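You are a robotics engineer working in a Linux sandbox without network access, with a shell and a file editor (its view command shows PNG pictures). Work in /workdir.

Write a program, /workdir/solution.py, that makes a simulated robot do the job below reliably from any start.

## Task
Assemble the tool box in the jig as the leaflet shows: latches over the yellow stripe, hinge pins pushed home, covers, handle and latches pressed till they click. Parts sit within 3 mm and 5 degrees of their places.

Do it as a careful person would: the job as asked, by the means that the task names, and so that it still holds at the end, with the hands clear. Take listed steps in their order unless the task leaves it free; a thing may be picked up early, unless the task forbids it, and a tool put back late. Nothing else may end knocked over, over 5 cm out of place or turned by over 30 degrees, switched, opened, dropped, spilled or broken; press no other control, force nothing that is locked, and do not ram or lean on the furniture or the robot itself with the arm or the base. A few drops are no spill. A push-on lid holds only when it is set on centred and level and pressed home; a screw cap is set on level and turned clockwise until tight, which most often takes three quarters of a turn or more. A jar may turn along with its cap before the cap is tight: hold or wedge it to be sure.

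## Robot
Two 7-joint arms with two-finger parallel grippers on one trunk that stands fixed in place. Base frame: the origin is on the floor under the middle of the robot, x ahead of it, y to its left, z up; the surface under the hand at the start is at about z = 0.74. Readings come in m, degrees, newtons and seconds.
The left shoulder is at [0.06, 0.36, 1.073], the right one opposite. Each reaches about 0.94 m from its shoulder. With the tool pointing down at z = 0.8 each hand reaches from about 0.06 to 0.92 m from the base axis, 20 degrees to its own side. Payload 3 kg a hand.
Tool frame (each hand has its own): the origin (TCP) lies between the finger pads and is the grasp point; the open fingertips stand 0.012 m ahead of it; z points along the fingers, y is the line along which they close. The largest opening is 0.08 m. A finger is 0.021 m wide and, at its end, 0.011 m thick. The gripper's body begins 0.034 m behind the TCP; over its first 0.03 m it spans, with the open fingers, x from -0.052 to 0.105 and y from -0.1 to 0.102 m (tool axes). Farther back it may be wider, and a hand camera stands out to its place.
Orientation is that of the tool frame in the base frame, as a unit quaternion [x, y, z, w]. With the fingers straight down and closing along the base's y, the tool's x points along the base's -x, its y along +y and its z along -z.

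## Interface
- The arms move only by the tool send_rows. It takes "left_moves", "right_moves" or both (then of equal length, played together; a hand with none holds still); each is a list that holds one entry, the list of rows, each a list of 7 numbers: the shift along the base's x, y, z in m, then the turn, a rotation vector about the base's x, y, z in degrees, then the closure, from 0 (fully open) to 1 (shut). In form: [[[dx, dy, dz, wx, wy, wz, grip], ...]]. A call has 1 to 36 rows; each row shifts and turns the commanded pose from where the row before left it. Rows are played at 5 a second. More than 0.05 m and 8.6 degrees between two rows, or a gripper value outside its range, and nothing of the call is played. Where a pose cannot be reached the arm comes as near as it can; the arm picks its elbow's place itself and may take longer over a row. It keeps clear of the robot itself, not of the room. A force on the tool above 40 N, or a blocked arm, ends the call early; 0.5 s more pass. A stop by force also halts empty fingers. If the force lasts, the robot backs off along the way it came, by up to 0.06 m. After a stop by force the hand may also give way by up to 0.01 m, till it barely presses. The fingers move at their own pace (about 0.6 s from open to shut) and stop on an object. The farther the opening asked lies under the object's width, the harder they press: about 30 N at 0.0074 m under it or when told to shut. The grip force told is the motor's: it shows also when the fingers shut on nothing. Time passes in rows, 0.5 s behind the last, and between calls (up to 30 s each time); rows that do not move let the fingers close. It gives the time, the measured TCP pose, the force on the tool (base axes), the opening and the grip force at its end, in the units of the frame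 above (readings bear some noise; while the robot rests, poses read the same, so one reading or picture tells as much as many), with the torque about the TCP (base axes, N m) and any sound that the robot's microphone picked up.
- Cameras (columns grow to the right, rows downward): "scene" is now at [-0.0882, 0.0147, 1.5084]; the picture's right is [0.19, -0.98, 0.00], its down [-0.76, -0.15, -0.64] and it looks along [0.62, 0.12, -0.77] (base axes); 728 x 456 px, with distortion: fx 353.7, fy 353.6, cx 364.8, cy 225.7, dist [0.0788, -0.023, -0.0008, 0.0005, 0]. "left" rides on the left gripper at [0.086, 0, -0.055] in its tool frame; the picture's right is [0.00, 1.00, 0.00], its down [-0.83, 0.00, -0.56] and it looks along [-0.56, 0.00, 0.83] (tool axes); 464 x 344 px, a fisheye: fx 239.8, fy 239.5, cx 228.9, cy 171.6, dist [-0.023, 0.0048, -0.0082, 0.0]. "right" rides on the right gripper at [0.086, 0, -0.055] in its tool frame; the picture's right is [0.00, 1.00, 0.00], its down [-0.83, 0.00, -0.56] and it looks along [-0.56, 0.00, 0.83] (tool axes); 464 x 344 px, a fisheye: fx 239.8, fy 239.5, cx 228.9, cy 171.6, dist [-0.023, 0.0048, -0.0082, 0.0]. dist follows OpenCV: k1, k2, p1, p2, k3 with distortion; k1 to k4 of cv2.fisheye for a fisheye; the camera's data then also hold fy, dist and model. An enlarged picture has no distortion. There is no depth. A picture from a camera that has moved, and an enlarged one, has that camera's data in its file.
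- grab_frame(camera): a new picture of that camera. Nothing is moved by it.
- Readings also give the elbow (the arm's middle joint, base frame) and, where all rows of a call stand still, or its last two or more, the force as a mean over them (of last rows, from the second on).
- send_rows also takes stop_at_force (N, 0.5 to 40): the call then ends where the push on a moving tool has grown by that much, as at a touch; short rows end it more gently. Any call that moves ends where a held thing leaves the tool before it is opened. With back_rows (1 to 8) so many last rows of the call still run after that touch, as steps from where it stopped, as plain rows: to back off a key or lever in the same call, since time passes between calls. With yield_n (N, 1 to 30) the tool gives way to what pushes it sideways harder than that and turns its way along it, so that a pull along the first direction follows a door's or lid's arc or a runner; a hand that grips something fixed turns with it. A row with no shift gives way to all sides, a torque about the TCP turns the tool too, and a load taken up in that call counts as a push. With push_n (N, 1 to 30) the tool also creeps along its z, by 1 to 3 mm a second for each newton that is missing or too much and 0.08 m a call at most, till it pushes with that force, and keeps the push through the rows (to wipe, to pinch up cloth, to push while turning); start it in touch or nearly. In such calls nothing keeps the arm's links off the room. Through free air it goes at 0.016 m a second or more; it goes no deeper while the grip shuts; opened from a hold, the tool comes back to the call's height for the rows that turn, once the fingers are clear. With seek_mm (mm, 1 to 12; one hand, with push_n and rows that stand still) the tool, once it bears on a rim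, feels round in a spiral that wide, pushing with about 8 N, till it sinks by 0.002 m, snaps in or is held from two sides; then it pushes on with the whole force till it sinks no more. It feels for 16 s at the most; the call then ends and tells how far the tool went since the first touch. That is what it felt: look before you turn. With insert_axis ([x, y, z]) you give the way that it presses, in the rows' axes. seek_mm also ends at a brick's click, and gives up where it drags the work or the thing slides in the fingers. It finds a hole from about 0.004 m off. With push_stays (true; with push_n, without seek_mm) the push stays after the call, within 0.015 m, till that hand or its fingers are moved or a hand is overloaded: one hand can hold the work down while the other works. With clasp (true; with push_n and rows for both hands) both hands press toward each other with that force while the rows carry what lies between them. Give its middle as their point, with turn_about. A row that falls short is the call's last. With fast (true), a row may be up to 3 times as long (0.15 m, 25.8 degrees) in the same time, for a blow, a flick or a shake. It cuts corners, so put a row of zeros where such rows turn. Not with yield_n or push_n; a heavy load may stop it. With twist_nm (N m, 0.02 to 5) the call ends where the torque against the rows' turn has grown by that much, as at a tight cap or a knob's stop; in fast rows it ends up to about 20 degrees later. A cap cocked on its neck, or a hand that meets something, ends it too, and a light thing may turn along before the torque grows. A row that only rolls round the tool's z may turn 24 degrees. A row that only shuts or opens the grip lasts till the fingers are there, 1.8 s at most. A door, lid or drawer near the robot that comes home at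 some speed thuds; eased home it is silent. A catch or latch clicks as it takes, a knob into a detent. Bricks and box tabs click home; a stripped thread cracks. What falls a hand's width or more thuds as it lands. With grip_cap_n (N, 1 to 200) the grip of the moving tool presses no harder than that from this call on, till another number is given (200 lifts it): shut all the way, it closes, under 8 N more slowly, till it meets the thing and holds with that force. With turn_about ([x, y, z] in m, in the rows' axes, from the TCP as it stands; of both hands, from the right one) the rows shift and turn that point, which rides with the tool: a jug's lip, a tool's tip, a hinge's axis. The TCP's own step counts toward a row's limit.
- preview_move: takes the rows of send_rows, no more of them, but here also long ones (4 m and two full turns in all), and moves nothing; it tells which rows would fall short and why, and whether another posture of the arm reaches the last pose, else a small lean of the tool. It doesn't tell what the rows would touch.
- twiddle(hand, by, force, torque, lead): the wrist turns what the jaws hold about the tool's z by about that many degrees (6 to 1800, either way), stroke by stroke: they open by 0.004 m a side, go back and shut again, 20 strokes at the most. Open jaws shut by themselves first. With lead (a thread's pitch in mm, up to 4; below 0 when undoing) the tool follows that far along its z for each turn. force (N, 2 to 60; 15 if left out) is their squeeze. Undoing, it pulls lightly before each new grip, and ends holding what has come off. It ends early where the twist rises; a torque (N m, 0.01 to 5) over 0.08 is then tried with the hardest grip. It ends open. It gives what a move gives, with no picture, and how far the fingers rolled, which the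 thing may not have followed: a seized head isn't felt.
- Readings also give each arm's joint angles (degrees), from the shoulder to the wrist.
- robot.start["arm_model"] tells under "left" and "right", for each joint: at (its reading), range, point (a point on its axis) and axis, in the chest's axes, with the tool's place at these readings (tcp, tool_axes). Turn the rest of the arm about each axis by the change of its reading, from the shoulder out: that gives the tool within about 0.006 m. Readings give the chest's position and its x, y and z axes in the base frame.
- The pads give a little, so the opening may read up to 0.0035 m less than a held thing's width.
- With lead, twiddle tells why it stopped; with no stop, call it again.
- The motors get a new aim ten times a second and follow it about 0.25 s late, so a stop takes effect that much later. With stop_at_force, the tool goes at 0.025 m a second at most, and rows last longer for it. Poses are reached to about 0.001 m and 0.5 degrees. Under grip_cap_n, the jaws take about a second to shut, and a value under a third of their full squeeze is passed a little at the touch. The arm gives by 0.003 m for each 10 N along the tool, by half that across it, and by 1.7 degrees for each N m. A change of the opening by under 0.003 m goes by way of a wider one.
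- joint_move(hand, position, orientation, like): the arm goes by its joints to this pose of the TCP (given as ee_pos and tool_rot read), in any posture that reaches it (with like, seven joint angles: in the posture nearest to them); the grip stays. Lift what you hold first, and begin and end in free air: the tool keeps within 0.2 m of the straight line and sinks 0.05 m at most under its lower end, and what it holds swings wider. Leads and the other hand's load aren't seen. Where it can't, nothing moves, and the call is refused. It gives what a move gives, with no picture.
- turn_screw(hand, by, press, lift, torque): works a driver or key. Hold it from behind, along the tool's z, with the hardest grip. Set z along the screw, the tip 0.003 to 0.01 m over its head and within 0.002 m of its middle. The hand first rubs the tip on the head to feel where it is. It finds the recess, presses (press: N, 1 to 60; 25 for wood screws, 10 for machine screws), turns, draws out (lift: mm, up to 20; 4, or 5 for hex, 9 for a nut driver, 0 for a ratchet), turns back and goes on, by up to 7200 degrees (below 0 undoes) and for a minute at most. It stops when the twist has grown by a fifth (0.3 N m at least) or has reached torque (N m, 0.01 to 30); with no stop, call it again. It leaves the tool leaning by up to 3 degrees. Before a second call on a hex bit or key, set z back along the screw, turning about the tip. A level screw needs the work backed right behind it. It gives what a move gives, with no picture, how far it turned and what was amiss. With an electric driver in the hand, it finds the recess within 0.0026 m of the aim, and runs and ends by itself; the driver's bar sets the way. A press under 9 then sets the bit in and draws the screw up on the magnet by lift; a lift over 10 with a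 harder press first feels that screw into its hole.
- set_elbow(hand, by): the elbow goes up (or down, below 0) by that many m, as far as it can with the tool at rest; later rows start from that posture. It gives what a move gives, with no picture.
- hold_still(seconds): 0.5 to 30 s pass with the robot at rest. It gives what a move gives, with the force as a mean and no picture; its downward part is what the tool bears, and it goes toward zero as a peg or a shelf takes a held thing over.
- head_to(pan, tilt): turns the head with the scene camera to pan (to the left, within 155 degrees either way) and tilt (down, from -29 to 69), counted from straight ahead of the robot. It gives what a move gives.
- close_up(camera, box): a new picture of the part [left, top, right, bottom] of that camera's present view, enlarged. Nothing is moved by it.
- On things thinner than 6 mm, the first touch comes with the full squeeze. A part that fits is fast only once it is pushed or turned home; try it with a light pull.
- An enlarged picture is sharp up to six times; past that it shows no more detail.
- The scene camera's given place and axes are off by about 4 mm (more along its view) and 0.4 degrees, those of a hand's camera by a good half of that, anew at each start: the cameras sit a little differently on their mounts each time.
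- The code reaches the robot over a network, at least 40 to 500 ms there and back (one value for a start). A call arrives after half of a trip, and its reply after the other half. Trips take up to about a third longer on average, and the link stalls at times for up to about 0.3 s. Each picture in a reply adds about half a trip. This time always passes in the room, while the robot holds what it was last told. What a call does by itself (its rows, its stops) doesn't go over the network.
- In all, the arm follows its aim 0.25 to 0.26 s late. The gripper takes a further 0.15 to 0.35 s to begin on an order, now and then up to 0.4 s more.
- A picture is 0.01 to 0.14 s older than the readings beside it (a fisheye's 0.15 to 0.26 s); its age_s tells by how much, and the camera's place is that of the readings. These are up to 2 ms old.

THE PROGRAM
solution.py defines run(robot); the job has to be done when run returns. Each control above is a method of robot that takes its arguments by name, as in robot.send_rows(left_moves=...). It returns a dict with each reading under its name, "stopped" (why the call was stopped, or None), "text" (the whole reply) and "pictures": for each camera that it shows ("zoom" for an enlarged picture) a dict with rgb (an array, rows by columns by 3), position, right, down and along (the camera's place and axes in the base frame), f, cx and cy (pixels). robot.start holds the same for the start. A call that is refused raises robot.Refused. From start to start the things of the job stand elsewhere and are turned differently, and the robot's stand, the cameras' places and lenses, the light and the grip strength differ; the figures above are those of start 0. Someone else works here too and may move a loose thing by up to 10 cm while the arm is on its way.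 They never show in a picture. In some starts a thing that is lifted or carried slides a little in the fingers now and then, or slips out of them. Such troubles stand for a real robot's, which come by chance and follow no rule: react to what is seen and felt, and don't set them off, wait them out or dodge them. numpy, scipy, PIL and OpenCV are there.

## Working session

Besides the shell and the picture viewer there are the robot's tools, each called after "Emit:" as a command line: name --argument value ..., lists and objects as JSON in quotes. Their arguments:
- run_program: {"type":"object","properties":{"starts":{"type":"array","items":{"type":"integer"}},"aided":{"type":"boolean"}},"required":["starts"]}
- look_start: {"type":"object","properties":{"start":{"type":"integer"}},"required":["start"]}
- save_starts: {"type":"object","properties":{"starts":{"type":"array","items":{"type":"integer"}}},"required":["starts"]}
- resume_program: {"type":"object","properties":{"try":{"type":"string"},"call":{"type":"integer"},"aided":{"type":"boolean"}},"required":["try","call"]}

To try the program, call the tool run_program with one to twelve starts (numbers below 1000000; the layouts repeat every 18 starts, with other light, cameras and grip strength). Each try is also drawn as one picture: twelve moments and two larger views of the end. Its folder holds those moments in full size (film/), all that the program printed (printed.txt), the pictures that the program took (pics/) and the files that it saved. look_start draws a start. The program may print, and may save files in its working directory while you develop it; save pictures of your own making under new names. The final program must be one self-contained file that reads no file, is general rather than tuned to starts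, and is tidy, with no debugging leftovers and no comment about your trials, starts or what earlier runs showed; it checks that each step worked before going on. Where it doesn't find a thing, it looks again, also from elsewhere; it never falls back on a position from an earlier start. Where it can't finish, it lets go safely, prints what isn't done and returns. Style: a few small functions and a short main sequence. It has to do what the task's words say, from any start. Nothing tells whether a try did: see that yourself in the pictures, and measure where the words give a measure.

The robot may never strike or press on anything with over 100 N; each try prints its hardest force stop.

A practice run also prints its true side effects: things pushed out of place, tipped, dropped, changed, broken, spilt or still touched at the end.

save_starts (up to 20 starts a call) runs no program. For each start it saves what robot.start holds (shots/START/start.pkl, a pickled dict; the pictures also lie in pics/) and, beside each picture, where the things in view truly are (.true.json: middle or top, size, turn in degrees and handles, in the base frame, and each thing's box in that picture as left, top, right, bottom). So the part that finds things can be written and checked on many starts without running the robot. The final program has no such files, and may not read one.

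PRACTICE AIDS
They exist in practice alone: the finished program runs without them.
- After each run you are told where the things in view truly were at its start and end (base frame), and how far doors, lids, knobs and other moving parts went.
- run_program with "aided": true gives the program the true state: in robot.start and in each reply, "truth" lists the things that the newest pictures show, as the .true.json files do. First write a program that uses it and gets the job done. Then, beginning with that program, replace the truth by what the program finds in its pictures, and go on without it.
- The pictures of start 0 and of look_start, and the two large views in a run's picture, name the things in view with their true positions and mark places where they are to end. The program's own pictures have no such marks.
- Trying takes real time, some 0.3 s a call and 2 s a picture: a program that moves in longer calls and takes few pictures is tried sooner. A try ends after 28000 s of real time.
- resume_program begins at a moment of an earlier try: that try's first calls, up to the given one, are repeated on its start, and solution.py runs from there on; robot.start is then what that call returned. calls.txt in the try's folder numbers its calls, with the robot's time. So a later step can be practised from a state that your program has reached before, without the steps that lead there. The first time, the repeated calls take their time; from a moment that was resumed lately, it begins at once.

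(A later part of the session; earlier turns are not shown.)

```bash
cd /workdir && cat src/f_kinds.py src/g_bench.py
```

```text
# ---------------------------------------------------------------- the parts, their grips and their places

UPRIGHT = np.eye(4)
ONE_WAY, TWO_WAYS = (UPRIGHT,), (UPRIGHT, turn(z=180))
TILTS, STEEP_TILTS = (0, -12, 12, -24, 24, -36, 36), (0, -16, 16, -32, 32, -46, 46)


class Grip:
    """The tool's pose in the part's frame, the part's width there, and a cost for how unsure the grip is."""

    def __init__(self, tool, width, cost):
        self.tool, self.width, self.cost = tool, width, cost


def pinches(tips, across, way, width, cost=0.0, tilts=TILTS):
    """Grips that close across one axis and reach along the way as far as one of these tips."""
    found = []
    for tip, side, tilt in product(tips, SIDES, tilts):
        tool = shift(*(np.array(tip) - way * 10.5 * np.sin(np.radians(abs(tilt)))))
        tool[:3, :3] = np.c_[np.cross(side * across, way), side * across, way]
        found.append(Grip(tool @ turn(y=tilt) @ shift(z=-12), width, cost + (tilt / 25) ** 2))
    return found


def spare_grips(*faces):
    """Grips for a part that has fallen over or lies in a corner."""
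    return [grip for face in faces for grip in pinches(*face, 8, STEEP_TILTS)]


def wall_grips(z):
    """Grips on the walls of the body or the lid; those near the middle keep it level best."""
    return [grip for s in SIDES for grip in (
        pinches([(0, s * 63.5, z)], Y, -Z, 2.5) + pinches([(x, s * 63.5, z) for x in both(25)], Y, -Z, 2.5, 2)
        + pinches([(s * 128.5, y, z) for y in (-30, 0, 30)], X, -Z, 2.5, 12))]


def edge_grips(corner, width, cost, tilts):
    """Grips from above or aslant from behind, with the fingers' foremost edge at this point."""
    return [Grip(shift(*corner) @ turn(y=-tilt) @ shift(-10.5, 0, 12) @ turn(z=spin) @ DOWN, width,
                 cost + (tilt / 25) ** 2 + spin / 180) for tilt in tilts for spin in (0, 180)]


def four_ways(model):
    """The model as it is, and turned over about each of its axes."""
    return [shift(*model.middle) @ flip @ shift(*-model.middle) for flip in (*TWO_WAYS, turn(x=180), turn(y=180))]


def presses(point):
    """Ways for the shut fingers to bear down on this point."""
    return [grip for across in (X, Y) for grip in pinches([point], across, -Z, 0, tilts=TILTS[:5])]


class Kind:
    """What is known of a kind of part.

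    twins: the turns that leave it as it was; rests: the ways it may be laid on the table; way: the direction in which
    it goes in; lead: how far before its place it begins to enter; short: how far before its place the fingers let go;
    shy: how far in front of its place it comes down, to pass the hinge or the bar behind it; pushes: the ways in which
    the shut fingers push it home; paint: the piece of it that has its colour."""

    def __init__(self, name, model, grips, twins, lead, rests=ONE_WAY, way=-Z, short=0, shy=0, pushes=(), paint=None):
        self.name, self.model, self.all_grips, self.twins, self.rests = name, model, grips, twins, rests
        self.lead, self.way, self.short, self.shy, self.pushes = lead, way, short, shy, pushes
        self.paint, self.clicks = paint or model, bool(pushes) and not short

    @cached_property
    def grips(self):
        """The grips in which nothing but the finger pads comes near the part."""
        return [grip for grip in self.all_grips
                if clearance(hand_model(round(grip.width + 6)), grip.tool, [(self.model, UPRIGHT)], 2) > 0.4]


LID_GRIPS = wall_grips(13) + pinches([(s * 72.3, t * 30, 13) for s, t in CORNERS], X, -Z, 2.6, 5)
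CUP_GRIPS = pinches([(0, 0, 41)], X, -Z, 2.5, tilts=TILTS + (-46, 46)) + spare_grips(
    ([(18, 0, 22)], Y, -X, 57), ([(0, 0, 20)], Y, Z, 57), ([(0, 10, 20)], X, -Y, 72.5))
COVER_GRIPS = pinches([(0, 0, 9.5)], X, -Z, 11.6) + spare_grips(
    ([(0, 0, 9), (0, 40, 9)], X, Z, 59), ([(0, 45, 1.5)], X, -Z, 59),
    ([(0, 50, 3.9)], Z, -Y, 7.8), ([(17, 42, 3.9)], Z, -X, 7.8))
HOLDER_GRIPS = pinches([(0, 0, 5)], X, -Z, 22) + spare_grips(
    ([(0, 34, 3)], X, -Z, 22), ([(0, 0, 7), (0, 34, 7), (0, -34, 7)], Z, -X, 14), ([(0, 30, 7)], X, -Y, 22))
DIVIDER_GRIPS = pinches([(0, 0, 39)], X, -Z, 3) + spare_grips(
    ([(0, y, 41) for y in both(25)], X, -Z, 3), ([(0, 45, 28)], X, -Y, 3),
    ([(x, y, 28) for x in (-0.7, -7) for y in (0, 38)], Z, -X, 56))
PIN_GRIPS = (edge_grips((-1.5, 0, -6), 11, 0, (12, 24, 36)) + edge_grips((-2.5, 0, -4), 11, 6, (0,))
             + edge_grips((0, 0, -4), 11, 8, (-15, -30)))
HANDLE_GRIPS = pinches([(0, 0, 32)], Y, -Z, 21.2) + pinches([(0, 0, 38)], Y, -Z, 21.2, 2) + spare_grips(
    ([(44, 0, 33)], Y, -Z, 22), ([(45, -6, 15), (-45, -6, 15)], X, -Y, 20),
    ([(45, 0, 18)], Y, Z, 22), ([(36, 0, 20)], Y, -X, 22))
LATCH_GRIPS = pinches([(0, 1.85, -11)], Y, -Z, 3.7) + pinches([(0, 1.2, -29)], X, -Y, 40) + spare_grips(
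    ([(0, 1.2, -46)], X, -Y, 40), ([(0, 9, -35)], X, Y, 40), ([(0, 1.85, -47)], Y, Z, 3.7),
    ([(0, 5, -23.3)], Z, -Y, 12.7), *(([(s * 5, 1.85, -47)], Y, -s * X, 3.7) for s in SIDES))
DRAGS = edge_grips((0, 0, 0), 0, 0, (10, 27, 44))

KINDS = {kind.name: kind for kind in (
    Kind("body", BODY, wall_grips(48), ONE_WAY, 22),
    Kind("lid", LID, LID_GRIPS, ONE_WAY, 24, shy=2),
    *(Kind(colour + " cup", CUPS[colour], CUP_GRIPS, TWO_WAYS, 68) for colour in CUPS),
    Kind("cover", COVER, COVER_GRIPS, TWO_WAYS, 10, pushes=presses((0, 0, 21))),
    Kind("holder", HOLDER, HOLDER_GRIPS, four_ways(HOLDER), 28, short=7, pushes=presses((0, 0, 14))),
    Kind("divider", DIVIDER, DIVIDER_GRIPS, four_ways(DIVIDER), 68, rests=()),
    Kind("pin", PIN, PIN_GRIPS, [turn(x=roll) for roll in range(0, 360, 10)], 43, rests=(turn(y=4.8),), way=X, short=6,
         pushes=edge_grips((-12, 0, -1), 0, 0, (0, 12, 24, 36)), paint=PIN_HEAD),
    Kind("handle", HANDLE, HANDLE_GRIPS, TWO_WAYS, 16, pushes=presses((0, 0, 50))),
    Kind("latch", LATCH, LATCH_GRIPS, ONE_WAY, 45, rests=(turn(x=90),), shy=1.5, pushes=presses((0, 1.85, 0))))}

LID_SEAT = shift(z=64.3)
# The leaflet's steps: the kind of part, what it goes into, and its pose there.
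STEPS = [("body", "jig", UPRIGHT),
         *(("divider", "body", shift(s * 43, 0, 4)) for s in SIDES),
         *((("yellow" if s < 0 else "red") + " cup", "body", shift(s * 87, -t * 31, 4)) for s, t in CORNERS),
         ("lid", "body", LID_SEAT),
         *(("pin", "body", shift(s * 125, 74.6, 80.4) @ turn(z=90 + s * 90)) for s in SIDES),
         *(("holder", "lid", shift(s * 100.8, 0, 9.3)) for s in SIDES),
         *(("cover", "lid", shift(s * 100.6, 0, 27)) for s in SIDES),
         ("handle", "lid", shift(z=10.3)),
         *(("latch", "lid", shift(s * 75.25, -79.7, 46.7)) for s in SIDES)]


# ---------------------------------------------------------------- the bench: what lies where, and moving over it


class Thing:
    """A part (with its kind) or a fixture (without).

    A part is loose until it sits in the box, lost until it is seen, and caught if it would not come up."""

    def __init__(self, model, pose, kind=None):
        self.model, self.pose, self.kind, self.loose, self.lost = model, pose, kind, kind is not None, False
        self.times_moved, self.times_pushed, self.caught = 0, 0, False

    @property
    def corners(self):
        return place_of(self.pose, self.model.corners)

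    @property
    def middle(self):
        return place_of(self.pose, self.model.middle)


class Bench:
    def __init__(self, robot):
        self.robot, self.things, self.named = robot, [], {}
        self.arms = [Arm(robot, "left"), Arm(robot, "right")]
        self.head, self.head_fix = robot.start["pictures"]["scene"], np.eye(4)
        self.extent = self.handled = self.place = None

    def add(self, model, pose, kind=None):
        self.things.append(Thing(model, pose, kind))
        return self.things[-1]

    def around(self, *left_out):
        """Models and poses of all things but these, the lost ones and those in the hands."""
        left_out += tuple(arm.load for arm in self.arms)
        return [(thing.model, thing.pose) for thing in self.things if thing not in left_out and not thing.lost]

    def other(self, arm):
        return self.arms[1 - self.arms.index(arm)]

    def of_kind(self, kind):
        return [thing for thing in self.things if thing.kind is kind]

    def loose(self):
        return [thing for thing in self.things if thing.loose and not thing.lost]

    def floor(self):
        """The height above which a hand and its load pass over all parts."""
        stands = [thing for thing in self.things if thing.kind is None]
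        tops = [place_of(pose, model.corners)[:, 2].max() for model, pose in self.around(*stands)]
        return max([TABLE_Z + 85] + tops) + 20

    def square(self, pose=UPRIGHT):
        """A pose on the table at that place, square to the jig."""
        return shift(*pose[:2, 3], TABLE_Z) @ turn(z=yaw_of(self.named["jig"].pose))

    def on_table(self, point):
        x, y, _ = place_of(inv(self.named["jig"].pose), point)
        return abs(x) < 650 and -310 < y < 290

    def within_spread(self, point):
        """Whether the point lies among the places at which the things were first found."""
        at = place_of(inv(self.named["jig"].pose), point)[:2]
        return (self.extent[0] < at).all() and (at < self.extent[1]).all()


def cheapest(options, default=None):
    return min(options, key=lambda option: option[0], default=default)


def shapes(arm, tool):
    """The models and poses of a hand and its load, were the tool there."""
    hand = [(hand_model(round(max(arm.asked, arm.opening))), tool)]
    return hand + ([(arm.load.model, tool @ arm.hold)] if arm.load else [])


def lowest(placed):
    return min(place_of(pose, model.corners)[:, 2].min() for model, pose in placed)


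def raised(arm, tool, floor):
    return shift(z=max(0, floor - lowest(shapes(arm, tool)))) @ tool


def way_to(bench, arm, goal):
    """Poses between which the arm can swing to above the goal, over all parts and clear of the leaflet."""
    def room(tools):
        placed = [shape for tool in tools for shape in shapes(arm, tool)]
        return min(lowest(placed) - floor + 30, *(clearance(*shape, leaflet, 25) for shape in placed))

    leaflet = [(model, pose) for model, pose in bench.around() if model is LEAFLET]
    floor = bench.floor()
    start, end = raised(arm, arm.aim, floor), raised(arm, goal, floor)
    arc, enough, routes = arm.arc(start, end), room([start, end]) - 3, []
    middle = arc[len(arc) // 2]
    if np.linalg.norm((middle - (start + end) / 2)[:3, 3]) < 150 and room(arc) > enough:
        return [start, end]
    for back, up in ((0, 25), (50, 50), (100, 80), (160, 110), (220, 160)):
        via = shift(-back, 0, up) @ middle
        routes.append((min(enough, room(arm.arc(start, via) + arm.arc(via, end))), [start, via, end]))
    return max(routes, key=lambda route: route[0])[1]


def travel(bench, arm, goal):
    """Takes a hand and its load to the goal."""
    far, angle = apart(arm.aim, goal)
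    start, *stops = way_to(bench, arm, goal) if far > 25 or angle > 8 else [arm.aim]
    if not ((not stops or arm.go(start)) and all(arm.swing(stop) for stop in stops) and arm.go(goal, rest=2)):
        raise Trouble("the %s hand did not get where it was going" % arm.name)


def park(bench, *arms):
    for arm in arms:
        if apart(arm.tool, arm.home)[0] > 30:
            travel(bench, arm, arm.home)


def viewpoint(bench, arm, point, spin, distance):
    """A tool pose from which the hand's camera looks at the point, and a cost for it."""
    heading, poses = np.arctan2(*(point - arm.shoulder)[1::-1]), []
    for lean in range(-10, 50, 5):
        tool = tool_pose((0, 0, 0), np.degrees(heading) + spin, lean * np.array([np.sin(heading), -np.cos(heading)]))
        poses.append(shift(*point - place_of(tool @ arm.mount, (0, -0.2 * distance, distance))) @ tool)
    poses = np.array([raised(arm, tool, bench.floor()) for tool in poses])
    costs = arm.strain(poses) + np.abs(np.arange(len(poses)) - 2) * 0.3
    for k in np.argsort(costs):
        if clearance(hand_model(80), poses[k], bench.around(), 20) >= 20:
            sight = [[point + 10 * Z], [place_of(poses[k], arm.mount[:3, 3])]]
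            hidden = any(model.crossed(*place_of(inv(pose), sight))[0] for model, pose in bench.around())
            return costs[k] + 8 * hidden, poses[k]
    return np.inf, None


def study(bench, point, radius, distance):
    """Views of what lies round a point, from up to three sides, by the hand that gets there best."""
    options = []
    for arm in bench.arms:
        poses = [viewpoint(bench, arm, point, spin, distance) for spin in range(-120, 121, 30)]
        options += [(sum(min(cost, 40) for cost, _ in poses[k:k + 5:2]), arm, poses[k:k + 5:2]) for k in range(5)]
    _, arm, poses = cheapest(options)
    park(bench, bench.other(arm))
    views, arm.asked = [], 80
    for cost, tool in poses[::1 if apart(arm.tool, poses[0][1]) < apart(arm.tool, poses[-1][1]) else -1]:
        if cost < np.inf:
            travel(bench, arm, tool)
            views.append(arm.look(point + radius * np.vstack([np.eye(3), -np.eye(3)])))
    return views


def head_views(bench):
    """With the arms out of the way: a view of all that is within reach, and three closer ones."""
    park(bench, *bench.arms)
    views = []
    for far, ys in ((1080, both(720)), (1050, (150, 720)), (900, both(300)), (1050, (-720, -150))):
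        corners = list(product((300, far), ys, (TABLE_Z, TABLE_Z + 60)))
        box = box_round(bench.head, camera_pose(bench.head), corners, 100)
        picture = bench.robot.close_up(camera="scene", box=box)["pictures"]["zoom"]
        views.append(View(picture, bench.head_fix @ camera_pose(picture)))
    return views


def calibrate(bench):
    """Fits the hand cameras' mounts and the jig's pose to views of the jig from several sides."""
    jig, shots = bench.named["jig"], []
    for arm in bench.arms:
        for spin, x, distance in ((-70, 0, 270), (0, -110, 190), (0, 110, 190), (70, 0, 270)):
            cost, tool = viewpoint(bench, arm, place_of(jig.pose, (x, -20, 0)), spin - 30 * arm.side, distance)
            if cost < np.inf:
                travel(bench, arm, tool)
                view = arm.look(jig.corners)
                found = fit(JIG, jig.pose, [view], (4, 4, 3, 0.5, 0.5, 1), bench.around(jig))
                edges = Edges(view, JIG, found.pose, bench.around(jig) + hand_in(view), 2)
                shots.append((bench.arms.index(arm), edges, found))
        park(bench, arm)
    shots = [(k, edges, found.pose, *edges.trust(2.0)) for k, edges, found in shots if found.outline > 0.3]
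    spread = np.array([3, 3, 3, 0.4, 0.4, 0.4, 0.005] * 2 + [10, 10, 0.2, 0.03, 0.03, 1])

    def misfit(values):
        errors = [values / spread]
        for k, edges, pose, offsets, weights in shots:
            view, own = edges.view, values[7 * k:7 * k + 7]
            seen = view.pose @ inv(view.pose @ nudge(own[:6])) @ jig.pose @ nudge(values[14:]) @ inv(pose)
            pixels = view.centre + (view.pixels(place_of(seen, edges.points)) - view.centre) * (1 + own[6])
            errors.append((np.sum((pixels - edges.pixels) * edges.normals, 1) - offsets) * np.sqrt(weights))
        return np.concatenate(errors)

    values = least_squares(misfit, np.zeros(20), x_scale=spread, loss="soft_l1").x
    for arm, own in zip(bench.arms, values[:14].reshape(2, 7)):
        arm.mount, arm.zoom = arm.mount @ nudge(own[:6]), arm.zoom * (1 + own[6])
    for thing in bench.things[:3]:
        thing.pose = thing.pose @ nudge(values[14:] * (1, 1, 0, 0, 0, 1))


def find_station(bench, views):
    """Finds the jig and the leaflet, and brings all three cameras to agree on the jig."""
    pose = find_jig(views[0])
    if pose is None:
        raise Trouble("the jig is not in sight")
    pose = refit(JIG, pose, views, []).pose
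    seen = fit(JIG, pose, [sharpest(views, JIG, pose)], (4, 4, 8, 0.02, 0.02, 1)).pose
    pose = shift(*pose[:2, 3], TABLE_Z + 12) @ turn(z=yaw_of(pose))
    jig, _, _ = (bench.add(model, pose) for model in (JIG, PLATE, STRIPE))
    bench.named["jig"] = jig
    sheet = Evidence(views[0], LEAFLET, [])
    behind = sheet.guesses([bench.square()], 4, lambda at: 0 < place_of(inv(pose), at)[1] < 500)
    for _, guess in behind[:1]:
        bench.add(LEAFLET, fit(LEAFLET, guess, views[:1], (15, 15, 1, 0.3, 0.3, 4)).pose)
    calibrate(bench)
    bench.head_fix = jig.pose @ inv(seen)
    for view in views:
        view.pose = bench.head_fix @ view.pose


def find_pin_block(bench, views):
    """The dark block from which two red heads stand out, and the pins in it."""
    guesses = Evidence(views[0], PIN_BLOCK, bench.around()).guesses([bench.square()], 8, bench.on_table)
    fits = [refit(HEADS_IN_BLOCK, pose, views, bench.around(), 4) for _, pose in guesses]
    red = Evidence(views[2], HEADS_IN_BLOCK, bench.around())
    redness = [red.slide(found.pose, 2)[0] + found.outline for found in fits]
    if fits and max(redness) > 0.5:
        stand = bench.add(PIN_BLOCK, bench.square(fits[np.argmax(redness)].pose))
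        for s in SIDES:
            bench.add(PIN, stand.pose @ shift(s * 22, -19, 25.8) @ turn(z=90), KINDS["pin"])


def find_rail(bench, views):
    """The grey rail, which stands in a row with the other stands."""
    for row in [pose for model, pose in bench.around() if model is PIN_BLOCK]:
        moves = np.array(list(product(range(-330, 331, 3), range(-50, 51), [0]))) @ row[:3, :3].T
        pose = scan(RAIL, row, views[2], bench.around(), moves)
        bench.add(RAIL, bench.square(refit(RAIL, pose, views, bench.around(), 2).pose))


def find_parts(bench, kind, views):
    """Adds the parts of this kind to the bench; those that the views don't show count as lost."""
    rests = resting(kind.model, kind.rests, 360 // min(2, len(kind.twins)))
    if kind.model is DIVIDER:
        rests += [shift(z=4) @ bench.square()]
    if kind.model is LATCH:
        rests += [shift(z=66.4) @ bench.square() @ twin for twin in TWO_WAYS]
    for _ in range(sum(name == kind.name for name, _, _ in STEPS) - len(bench.of_kind(kind))):
        pose = find(kind.model, rests, views, bench.around(), bench.on_table)
        bench.add(kind.model, bench.square(bench.named["jig"].pose) if pose is None else pose, kind).lost = pose is None


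def first_survey(bench, views):
    """Finds the parts and their stands, the large ones first."""
    for name in ("body", "lid", "yellow cup", "red cup", "cover", "holder", "divider", "handle"):
        find_parts(bench, KINDS[name], views)
    dividers = [thing.pose for thing in bench.loose() if thing.model is DIVIDER]
    if len(dividers) == 2:
        bench.add(RACK, bench.square(np.mean(dividers, 0)))
    find_pin_block(bench, views)
    find_rail(bench, views)
    find_parts(bench, KINDS["latch"], views)
    spread = place_of(inv(bench.named["jig"].pose), np.vstack([thing.corners for thing in bench.things]))[:, :2]
    bench.extent = np.array([spread.min(0), np.minimum(spread.max(0), (np.inf, 200))])


def places_to_look(bench, part, views):
    """Where the head sees the part's colour, where the part was, and then all over the table; the nearest first."""
    spots = Evidence(views[0], part.kind.paint, bench.around()).spots(3, TABLE_Z + 15, bench.on_table)
    grid = place_of(bench.named["jig"].pose, list(product(range(-480, 481, 240), (-160, 90), [0])))
    points = [(np.linalg.norm((point - part.middle)[:2]) + extra, np.r_[point[:2], TABLE_Z + 20])
              for some, extra in ((spots, -130), ([part.middle], 0), (grid, 300)) for point in some]
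    tried = []
    for _, point in sorted(points, key=lambda pair: pair[0]):
        if all(np.linalg.norm(point - other) > 100 for other in tried):
            tried.append(point)
            yield point


def refit_stands(bench):
    """Corrects the places of the rail and the pins' block from closer by."""
    stands = [thing for thing in bench.things if thing.model in (RAIL, PIN_BLOCK)]
    views = study(bench, np.mean([stand.middle for stand in stands], 0), 150, 300) if stands else []
    for stand in stands:
        found = fit(stand.model, stand.pose, views, (5, 3, 0.1, 0.05, 0.05, 0.5), bench.around(stand))
        if found.outline > SEEN:
            stand.pose = found.pose


def search(bench, part, views):
    """Looks for a lost part with the hands' cameras."""
    kind, expected = part.kind, [part.pose] + [bench.place] * (bench.place is not None)
    for around in places_to_look(bench, part, views):
        wide = study(bench, around, 130 + part.model.radius / 2, 300)
        for point in gatherings(kind.paint, wide, bench.around(), around, 180) if len(wide) > 1 else ():
            close = study(bench, point, part.model.radius + 25, 190 + part.model.radius / 2)
            pose = examine(kind, close, bench.around(), point, expected) if close else None
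            if pose is not None:
                part.pose, part.lost = pose, False
                return


def new_survey(bench, views):
    """Finds the parts that are lost, and those that the head no longer sees where they were."""
    for part in bench.loose():
        part.lost = Evidence(views[0], part.kind.paint, bench.around(part)).slide(part.pose, 6)[0] < -0.3
    for part in bench.things:
        if part.lost:
            search(bench, part, views)
```

```bash
cd /workdir && cat src/h_plan.py src/j_main.py
```

```text
# ---------------------------------------------------------------- choosing arms, grips and ways

Hold = namedtuple("Hold", "cost arm grip pose")
Route = namedtuple("Route", "cost pick put meeting stopover", defaults=[None, False])
NO_ROUTE = Route(np.inf, None, None)
HAND_OVER_COST, DETOUR_COST, HOPELESS = 4.0, 9.0, 30.0


def upward(tool):
    """The steepest way up along which the fingers slide off what lies between them."""
    return unit(Z - tool[:3, 1] * tool[2, 1])


def crowding(grip, pose, others, sweep):
    """A cost for how near the open hand comes to the table and other things: on its way, there and along the sweep."""
    hand, tool = hand_model(round(grip.width + 6 * (grip.width > 0))), pose @ grip.tool
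    if lowest([(hand, tool)]) < TABLE_Z + 0.6:
        return np.inf
    moves, gap = [0 * Z] + [sweep / 2, sweep] * bool(sweep.any()), 8
    for move in moves + [12 * upward(tool), 24 * upward(tool)] * bool(abs(tool[2, 1]) > 0.05):
        gap = clearance(hand, shift(*move) @ tool, others, gap)
        if gap < 0.4:
            return np.inf
    return (8 - gap) ** 2 / 12 + 4 * max(0, 1.5 - gap)


def holds(bench, grips, poses, others=None, sweep=np.zeros(3)):
    """For each arm and grip, the cheapest hold on a part at one of these poses."""
    best, tools = {}, np.array(poses)[:, None] @ np.array([grip.tool for grip in grips])
    pairs = np.argwhere(tools[..., 2, 2] < -0.6)
    tools = tools[tuple(pairs.T)]
    costs = np.array([arm.strain(tools) for arm in bench.arms]) + (1 + tools[:, 2, 2]) * 4
    for (p, g), own in zip(pairs, costs.T):
        crowd = 0 if others is None or own.min() == np.inf else crowding(grips[g], poses[p], others, sweep)
        for arm, cost in zip(bench.arms, own + crowd + grips[g].cost / 2):
            if cost < best.get((arm, grips[g]), (HOPELESS,))[0]:
                best[arm, grips[g]] = Hold(cost, arm, grips[g], poses[p])
    return best


def way_out(bench, part):
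    """The pull that frees a part before it can be lifted."""
    stands = [(model, pose) for model, pose in bench.around() if model in (PIN_BLOCK, BODY)]
    stuck = part.model is PIN and clearance(PIN, part.pose, stands) < -3
    return -43 * part.pose[:3, 0] * stuck


def picks(bench, part, others):
    return holds(bench, part.kind.grips, [part.pose @ twin for twin in part.kind.twins], others, way_out(bench, part))


def puts(bench, part, place):
    """Holds with which the part can be let go at its place."""
    kind, back = part.kind, shift(*-part.kind.short * part.kind.way)
    return holds(bench, kind.grips, [place @ back @ twin for twin in kind.twins], bench.around(part))


@lru_cache(maxsize=None)
def go_together(given, taken):
    """Whether two hands can hold a part in these grips at once."""
    return given.tool[:3, 2] @ taken.tool[:3, 2] < 0.2 and clearance(
        hand_model(round(given.width + 10)), given.tool, [(hand_model(round(taken.width + 14)), taken.tool)]) > 7


@lru_cache(maxsize=None)
def meeting_place(bench, giver, given, taken):
    """The cost and the part's pose for passing it from hand to hand, over the table in front of the jig."""
    jig = bench.named["jig"].pose
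    across = Rotation.align_vectors([-giver.side * Y], [given.tool[:3, 2] - taken.tool[:3, 2]])[0]
    level = turn(*across.as_rotvec(degrees=True)) @ shift(*-given.tool[:3, 3])
    rolled = [turn(x=tilt) @ turn(y=roll) @ level for tilt in (-15, 0, 15) for roll in range(0, 360, 15)]
    rolled = [pose for pose in rolled if max((pose @ grip.tool)[2, 2] for grip in (given, taken)) < 0.05]
    spots = np.array([shift(jig[0, 3] - 175, y, TABLE_Z + z) @ turn(z=yaw)
                      for y, z, yaw in product((-60, 0, 60), (190, 250), range(-60, 61, 20))])
    poses = (spots[:, None] @ np.array(rolled)).reshape(-1, 4, 4)
    costs = giver.strain(poses @ given.tool) + bench.other(giver).strain(poses @ taken.tool)
    costs += (poses[:, 2, 3] - TABLE_Z - 190) / 50
    tall = [(FINISHED_BOX, jig)] + [(model, pose) for model, pose in bench.around() if model is LEAFLET]
    for k in np.argsort(costs)[:200]:
        hands = [(hand_model(80), poses[k] @ grip.tool @ shift(z=z)) for grip in (given, taken) for z in (0, -130)]
        if lowest(hands) > TABLE_Z + 80 and all(clearance(*hand, tall, 30) >= 30 for hand in hands):
            return costs[k], poses[k]
    return np.inf, None


def direct_route(starts, ends):
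    routes = [Route(pick.cost + ends[key].cost, pick, ends[key]) for key, pick in starts.items() if key in ends]
    return cheapest(routes, NO_ROUTE)


def best_route(bench, starts, ends):
    """The cheapest way from one of these starts to one of these ends: straight, or through the other hand."""
    best = direct_route(starts, ends)
    passes = [(pick.cost + put.cost + HAND_OVER_COST, pick, put)
              for pick, put in product(starts.values(), ends.values()) if pick.arm is not put.arm]
    for cost, pick, put in sorted(passes, key=lambda option: option[0]):
        if cost < best.cost - 1 and go_together(pick.grip, put.grip):
            strain, meeting = meeting_place(bench, pick.arm, pick.grip, put.grip)
            best = cheapest([best, Route(cost + strain, pick, put, meeting)])
    return best


def footprint(model, pose, corner, cell):
    return cv2.convexHull(np.int32(np.rint((place_of(pose, model.corners)[:, :2] - corner) / cell)))


def free_spots(bench, part, rest, cell=5):
    """Costs and poses for laying the part down within the spread of the other things, away from the box."""
    jig, (low, high) = bench.named["jig"].pose, bench.extent + [[-15], [15]]
    free = np.zeros(np.int32((high - low) / cell)[::-1], np.uint8)
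    free[1:-1, 1:-1] = 1
    for model, pose in bench.around(part) + [(FINISHED_BOX, jig @ shift(30 * s, 30 * t)) for s, t in CORNERS]:
        cv2.fillConvexPoly(free, footprint(model, inv(jig) @ pose, low, cell), 0)
    room = cell * cv2.distanceTransform(free, cv2.DIST_L2, 5)
    spots, reach = [], int(part.model.radius / cell) + 1
    for pose in resting(part.model, [rest], height=TABLE_Z - jig[2, 3])[::3]:
        pose = shift(*-place_of(pose, part.model.middle)[:2]) @ pose
        outline = footprint(part.model, pose, -reach * cell, cell)
        spare = cv2.erode(room, cv2.fillConvexPoly(np.zeros((2 * reach + 1,) * 2, np.uint8), outline, 1))
        sideways = np.abs(low[0] + cell * np.arange(spare.shape[1]))
        costs = np.where(spare > 14, (45 - spare).clip(0) / 8, np.inf) + sideways / 400
        for _ in range(10):
            cost, _, at, _ = cv2.minMaxLoc(costs)
            if cost < 99:
                spots.append((cost, jig @ shift(*low + cell * np.array(at)) @ pose))
                cv2.circle(costs, at, 70 // cell, 99, -1)
    return spots


def stopover(bench, part, starts, ends, rests, most=np.inf):
    """The cheapest route that lays the part down on a free spot, from where it can go on to one of the ends."""
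    def by(cost, pose, others):
        there = holds(bench, part.kind.grips, [pose @ twin for twin in part.kind.twins], others)
        first = direct_route(starts, there)
        onward = min(most, best_route(bench, there, ends).cost) if first.cost < np.inf else 0
        return first._replace(cost=DETOUR_COST + cost + first.cost + onward, stopover=True)
    rough = [(by(*spot, None).cost, spot) for rest in rests if starts for spot in free_spots(bench, part, rest)]
    others, best = bench.around(part) + [(FINISHED_BOX, bench.named["jig"].pose)], NO_ROUTE
    for cost, spot in sorted(rough, key=lambda pair: pair[0])[:30]:
        if cost + 1 < best.cost:
            best = cheapest([best, by(*spot, others)])
    return best


def plan(bench, parts, place):
    """The part that is best brought to the place, and its route."""
    ends = puts(bench, parts[0], place)
    starts = {part: picks(bench, part, bench.around(part)) for part in parts}
    routes = [(best_route(bench, starts[part], ends), part) for part in parts]
    if min(route.cost for route, _ in routes) > DETOUR_COST + 6:
        routes += [(stopover(bench, part, starts[part], ends, part.kind.rests), part) for part in parts]
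    return min(routes, key=lambda pair: pair[0].cost + np.linalg.norm(pair[1].middle - place[:3, 3]) / 300)


def plan_aside(bench, part):
    """A route that takes the part out of the way, if it may be to where it is handy later."""
    kind, starts = part.kind, picks(bench, part, bench.around(part))
    _, parent, slot = [step for step in STEPS if step[0] == kind.name][bench.of_kind(kind).index(part)]
    place = bench.named["jig"].pose @ (LID_SEAT if parent == "lid" else UPRIGHT) @ slot
    ends = holds(bench, kind.grips, [place @ twin for twin in kind.twins])
    route = stopover(bench, part, starts, ends, kind.rests, DETOUR_COST)
    return route if route.pick else stopover(bench, part, starts, ends, [part.pose], DETOUR_COST), part


def plan_release(bench, arm):
    """A hold with which the arm can lay its load on a free spot, if need be on whatever side is lowest."""
    part = arm.load
    starts = {(arm, arm.gripped): Hold(0, arm, arm.gripped, None)}
    route = stopover(bench, part, starts, {}, part.kind.rests, 0)
    return (route if route.pick else stopover(bench, part, starts, {}, [DOWN @ arm.hold], 0)).put


def in_the_way(bench, parts):
    """A loose part that keeps the hands from one of these parts."""
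    def ways(part, *left_out):
        return len(picks(bench, part, bench.around(part, *left_out)))

    for part, other in product(parts, bench.loose()):
        near = other is not part and np.linalg.norm(other.middle - part.middle) < 150 + other.model.radius
        if near and other.times_moved < 3 and ways(part, other) > ways(part) and ways(other):
            return other
    return None


def crown(part):
    """The middle of the part's highest face near its centre, where a finger can bear on it without tipping it."""
    reach = part.model.radius
    grid = part.middle + np.array(list(product(range(-12, 13, 3), range(-12, 13, 3), np.arange(-reach, reach))))
    inside = grid[part.model.gaps(place_of(inv(part.pose), grid)).min(1) < 0.5]
    return inside[inside[:, 2] > inside[:, 2].max() - 1.5].mean(0)


def plan_drag(bench, part):
    """A hold with which shut fingers bear on the part, and a move that draws it into the open without tipping it."""
    others, top, model = bench.around(part), crown(part), part.model
    longest, tight, options = part.pose[:3, np.argmax(model.half)], clearance(model, part.pose, others, 1) - 0.5, []
    for yaw, far in product(range(0, 360, 30), (35, 70)) if tight > -6 else ():
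        way = turn(z=yaw)[:3, :3] @ unit(longest * (1, 1, 0))
        steady = (np.abs(way @ part.pose[:3, :3]) / model.half).max() * (top[2] - TABLE_Z) < 1.4
        poses = [shift(*k * far * way) @ part.pose for k in np.linspace(0.2, 1, 5)]
        free = all(clearance(model, pose, others, 1) > tight for pose in poses)
        if steady and free and bench.within_spread(top + far * way):
            options.append((-len(picks(bench, Thing(model, poses[-1], part.kind), others)), far * way))
    all_round = [shift(*top) @ turn(z=yaw) for yaw in range(0, 360, 30)]
    for _, move in sorted(options, key=lambda option: option[0]):
        hold = cheapest(holds(bench, DRAGS, all_round, others, move).values())
        if hold:
            return hold, move
    return None


def shut_in(bench, model):
    """The loose parts that this model, standing in the jig, would cover or put out of reach."""
    def cost(part, others):
        return cheapest(picks(bench, part, others).values(), NO_ROUTE).cost
    box = [(model, bench.named["jig"].pose)]
    stands = [(thing.model, thing.pose) for thing in bench.things if thing.kind is None]
    gaps = {part: clearance(part.model, part.pose, box, 130)
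            for part in bench.loose() if part.model not in (BODY, LID, DIVIDER, PIN)}
    return [part for part, gap in gaps.items()
            if gap < 6 or (gap < 130 and part.times_moved < 3 and cost(part, stands + box) > cost(part, stands) + 9)]


# ---------------------------------------------------------------- the job

TRIES = 14


def prepare(bench):
    """Finds the jig and all parts; those that lie on or against a stand are looked at from close by."""
    views = head_views(bench)
    for pan, tilt in ((0, 45), (25, 45), (-25, 45)):
        if find_jig(views[0]) is None:
            bench.robot.head_to(pan=pan, tilt=tilt)
            bench.head = bench.robot.grab_frame(camera="scene")["pictures"]["scene"]
            views = head_views(bench)
    find_station(bench, views)
    first_survey(bench, views)
    refit_stands(bench)
    stands = [(thing.model, thing.pose) for thing in bench.things if thing.kind is None]
    for part in bench.loose():
        part.lost = part.model is LATCH and clearance(LATCH, part.pose, stands, 30) < 25
        if part.lost:
            search(bench, part, views)
    new_survey(bench, views)


def empty_hands(bench):
    """Draws the empty hands away, and lays down what the others hold."""
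    for arm in sorted(bench.arms, key=lambda arm: arm.load is not None):
        if arm.load:
            hold = plan_release(bench, arm)
            if hold is None:
                raise Trouble("there is no room for the %s" % arm.load.kind.name)
            set_down(bench, hold)
        arm.go(shift(*20 * upward(arm.tool)) @ arm.aim, step=8)
        park(bench, arm)


def persist(bench, step):
    """Does a step; after any trouble it frees the hands, finds the parts anew and tries again."""
    for attempt in range(TRIES):
        try:
            if attempt:
                empty_hands(bench)
                if bench.handled:
                    bench.handled.lost, bench.handled = True, None
                new_survey(bench, head_views(bench))
            return assemble(bench, *step)
        except Trouble:
            if attempt == TRIES - 1:
                raise
            for arm in bench.arms:
                arm.misses.append(arm.aim)
            meeting_place.cache_clear()


def run(robot):
    bench, steps = Bench(robot), list(STEPS)
    try:
        prepare(bench)
        while steps:
            persist(bench, steps[0])
            steps.pop(0)
    except Trouble as trouble:
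        print("Stopped because %s. Not done: %s." % (trouble, ", ".join(step[0] for step in steps)))
    with suppress(Trouble):
        empty_hands(bench)
```

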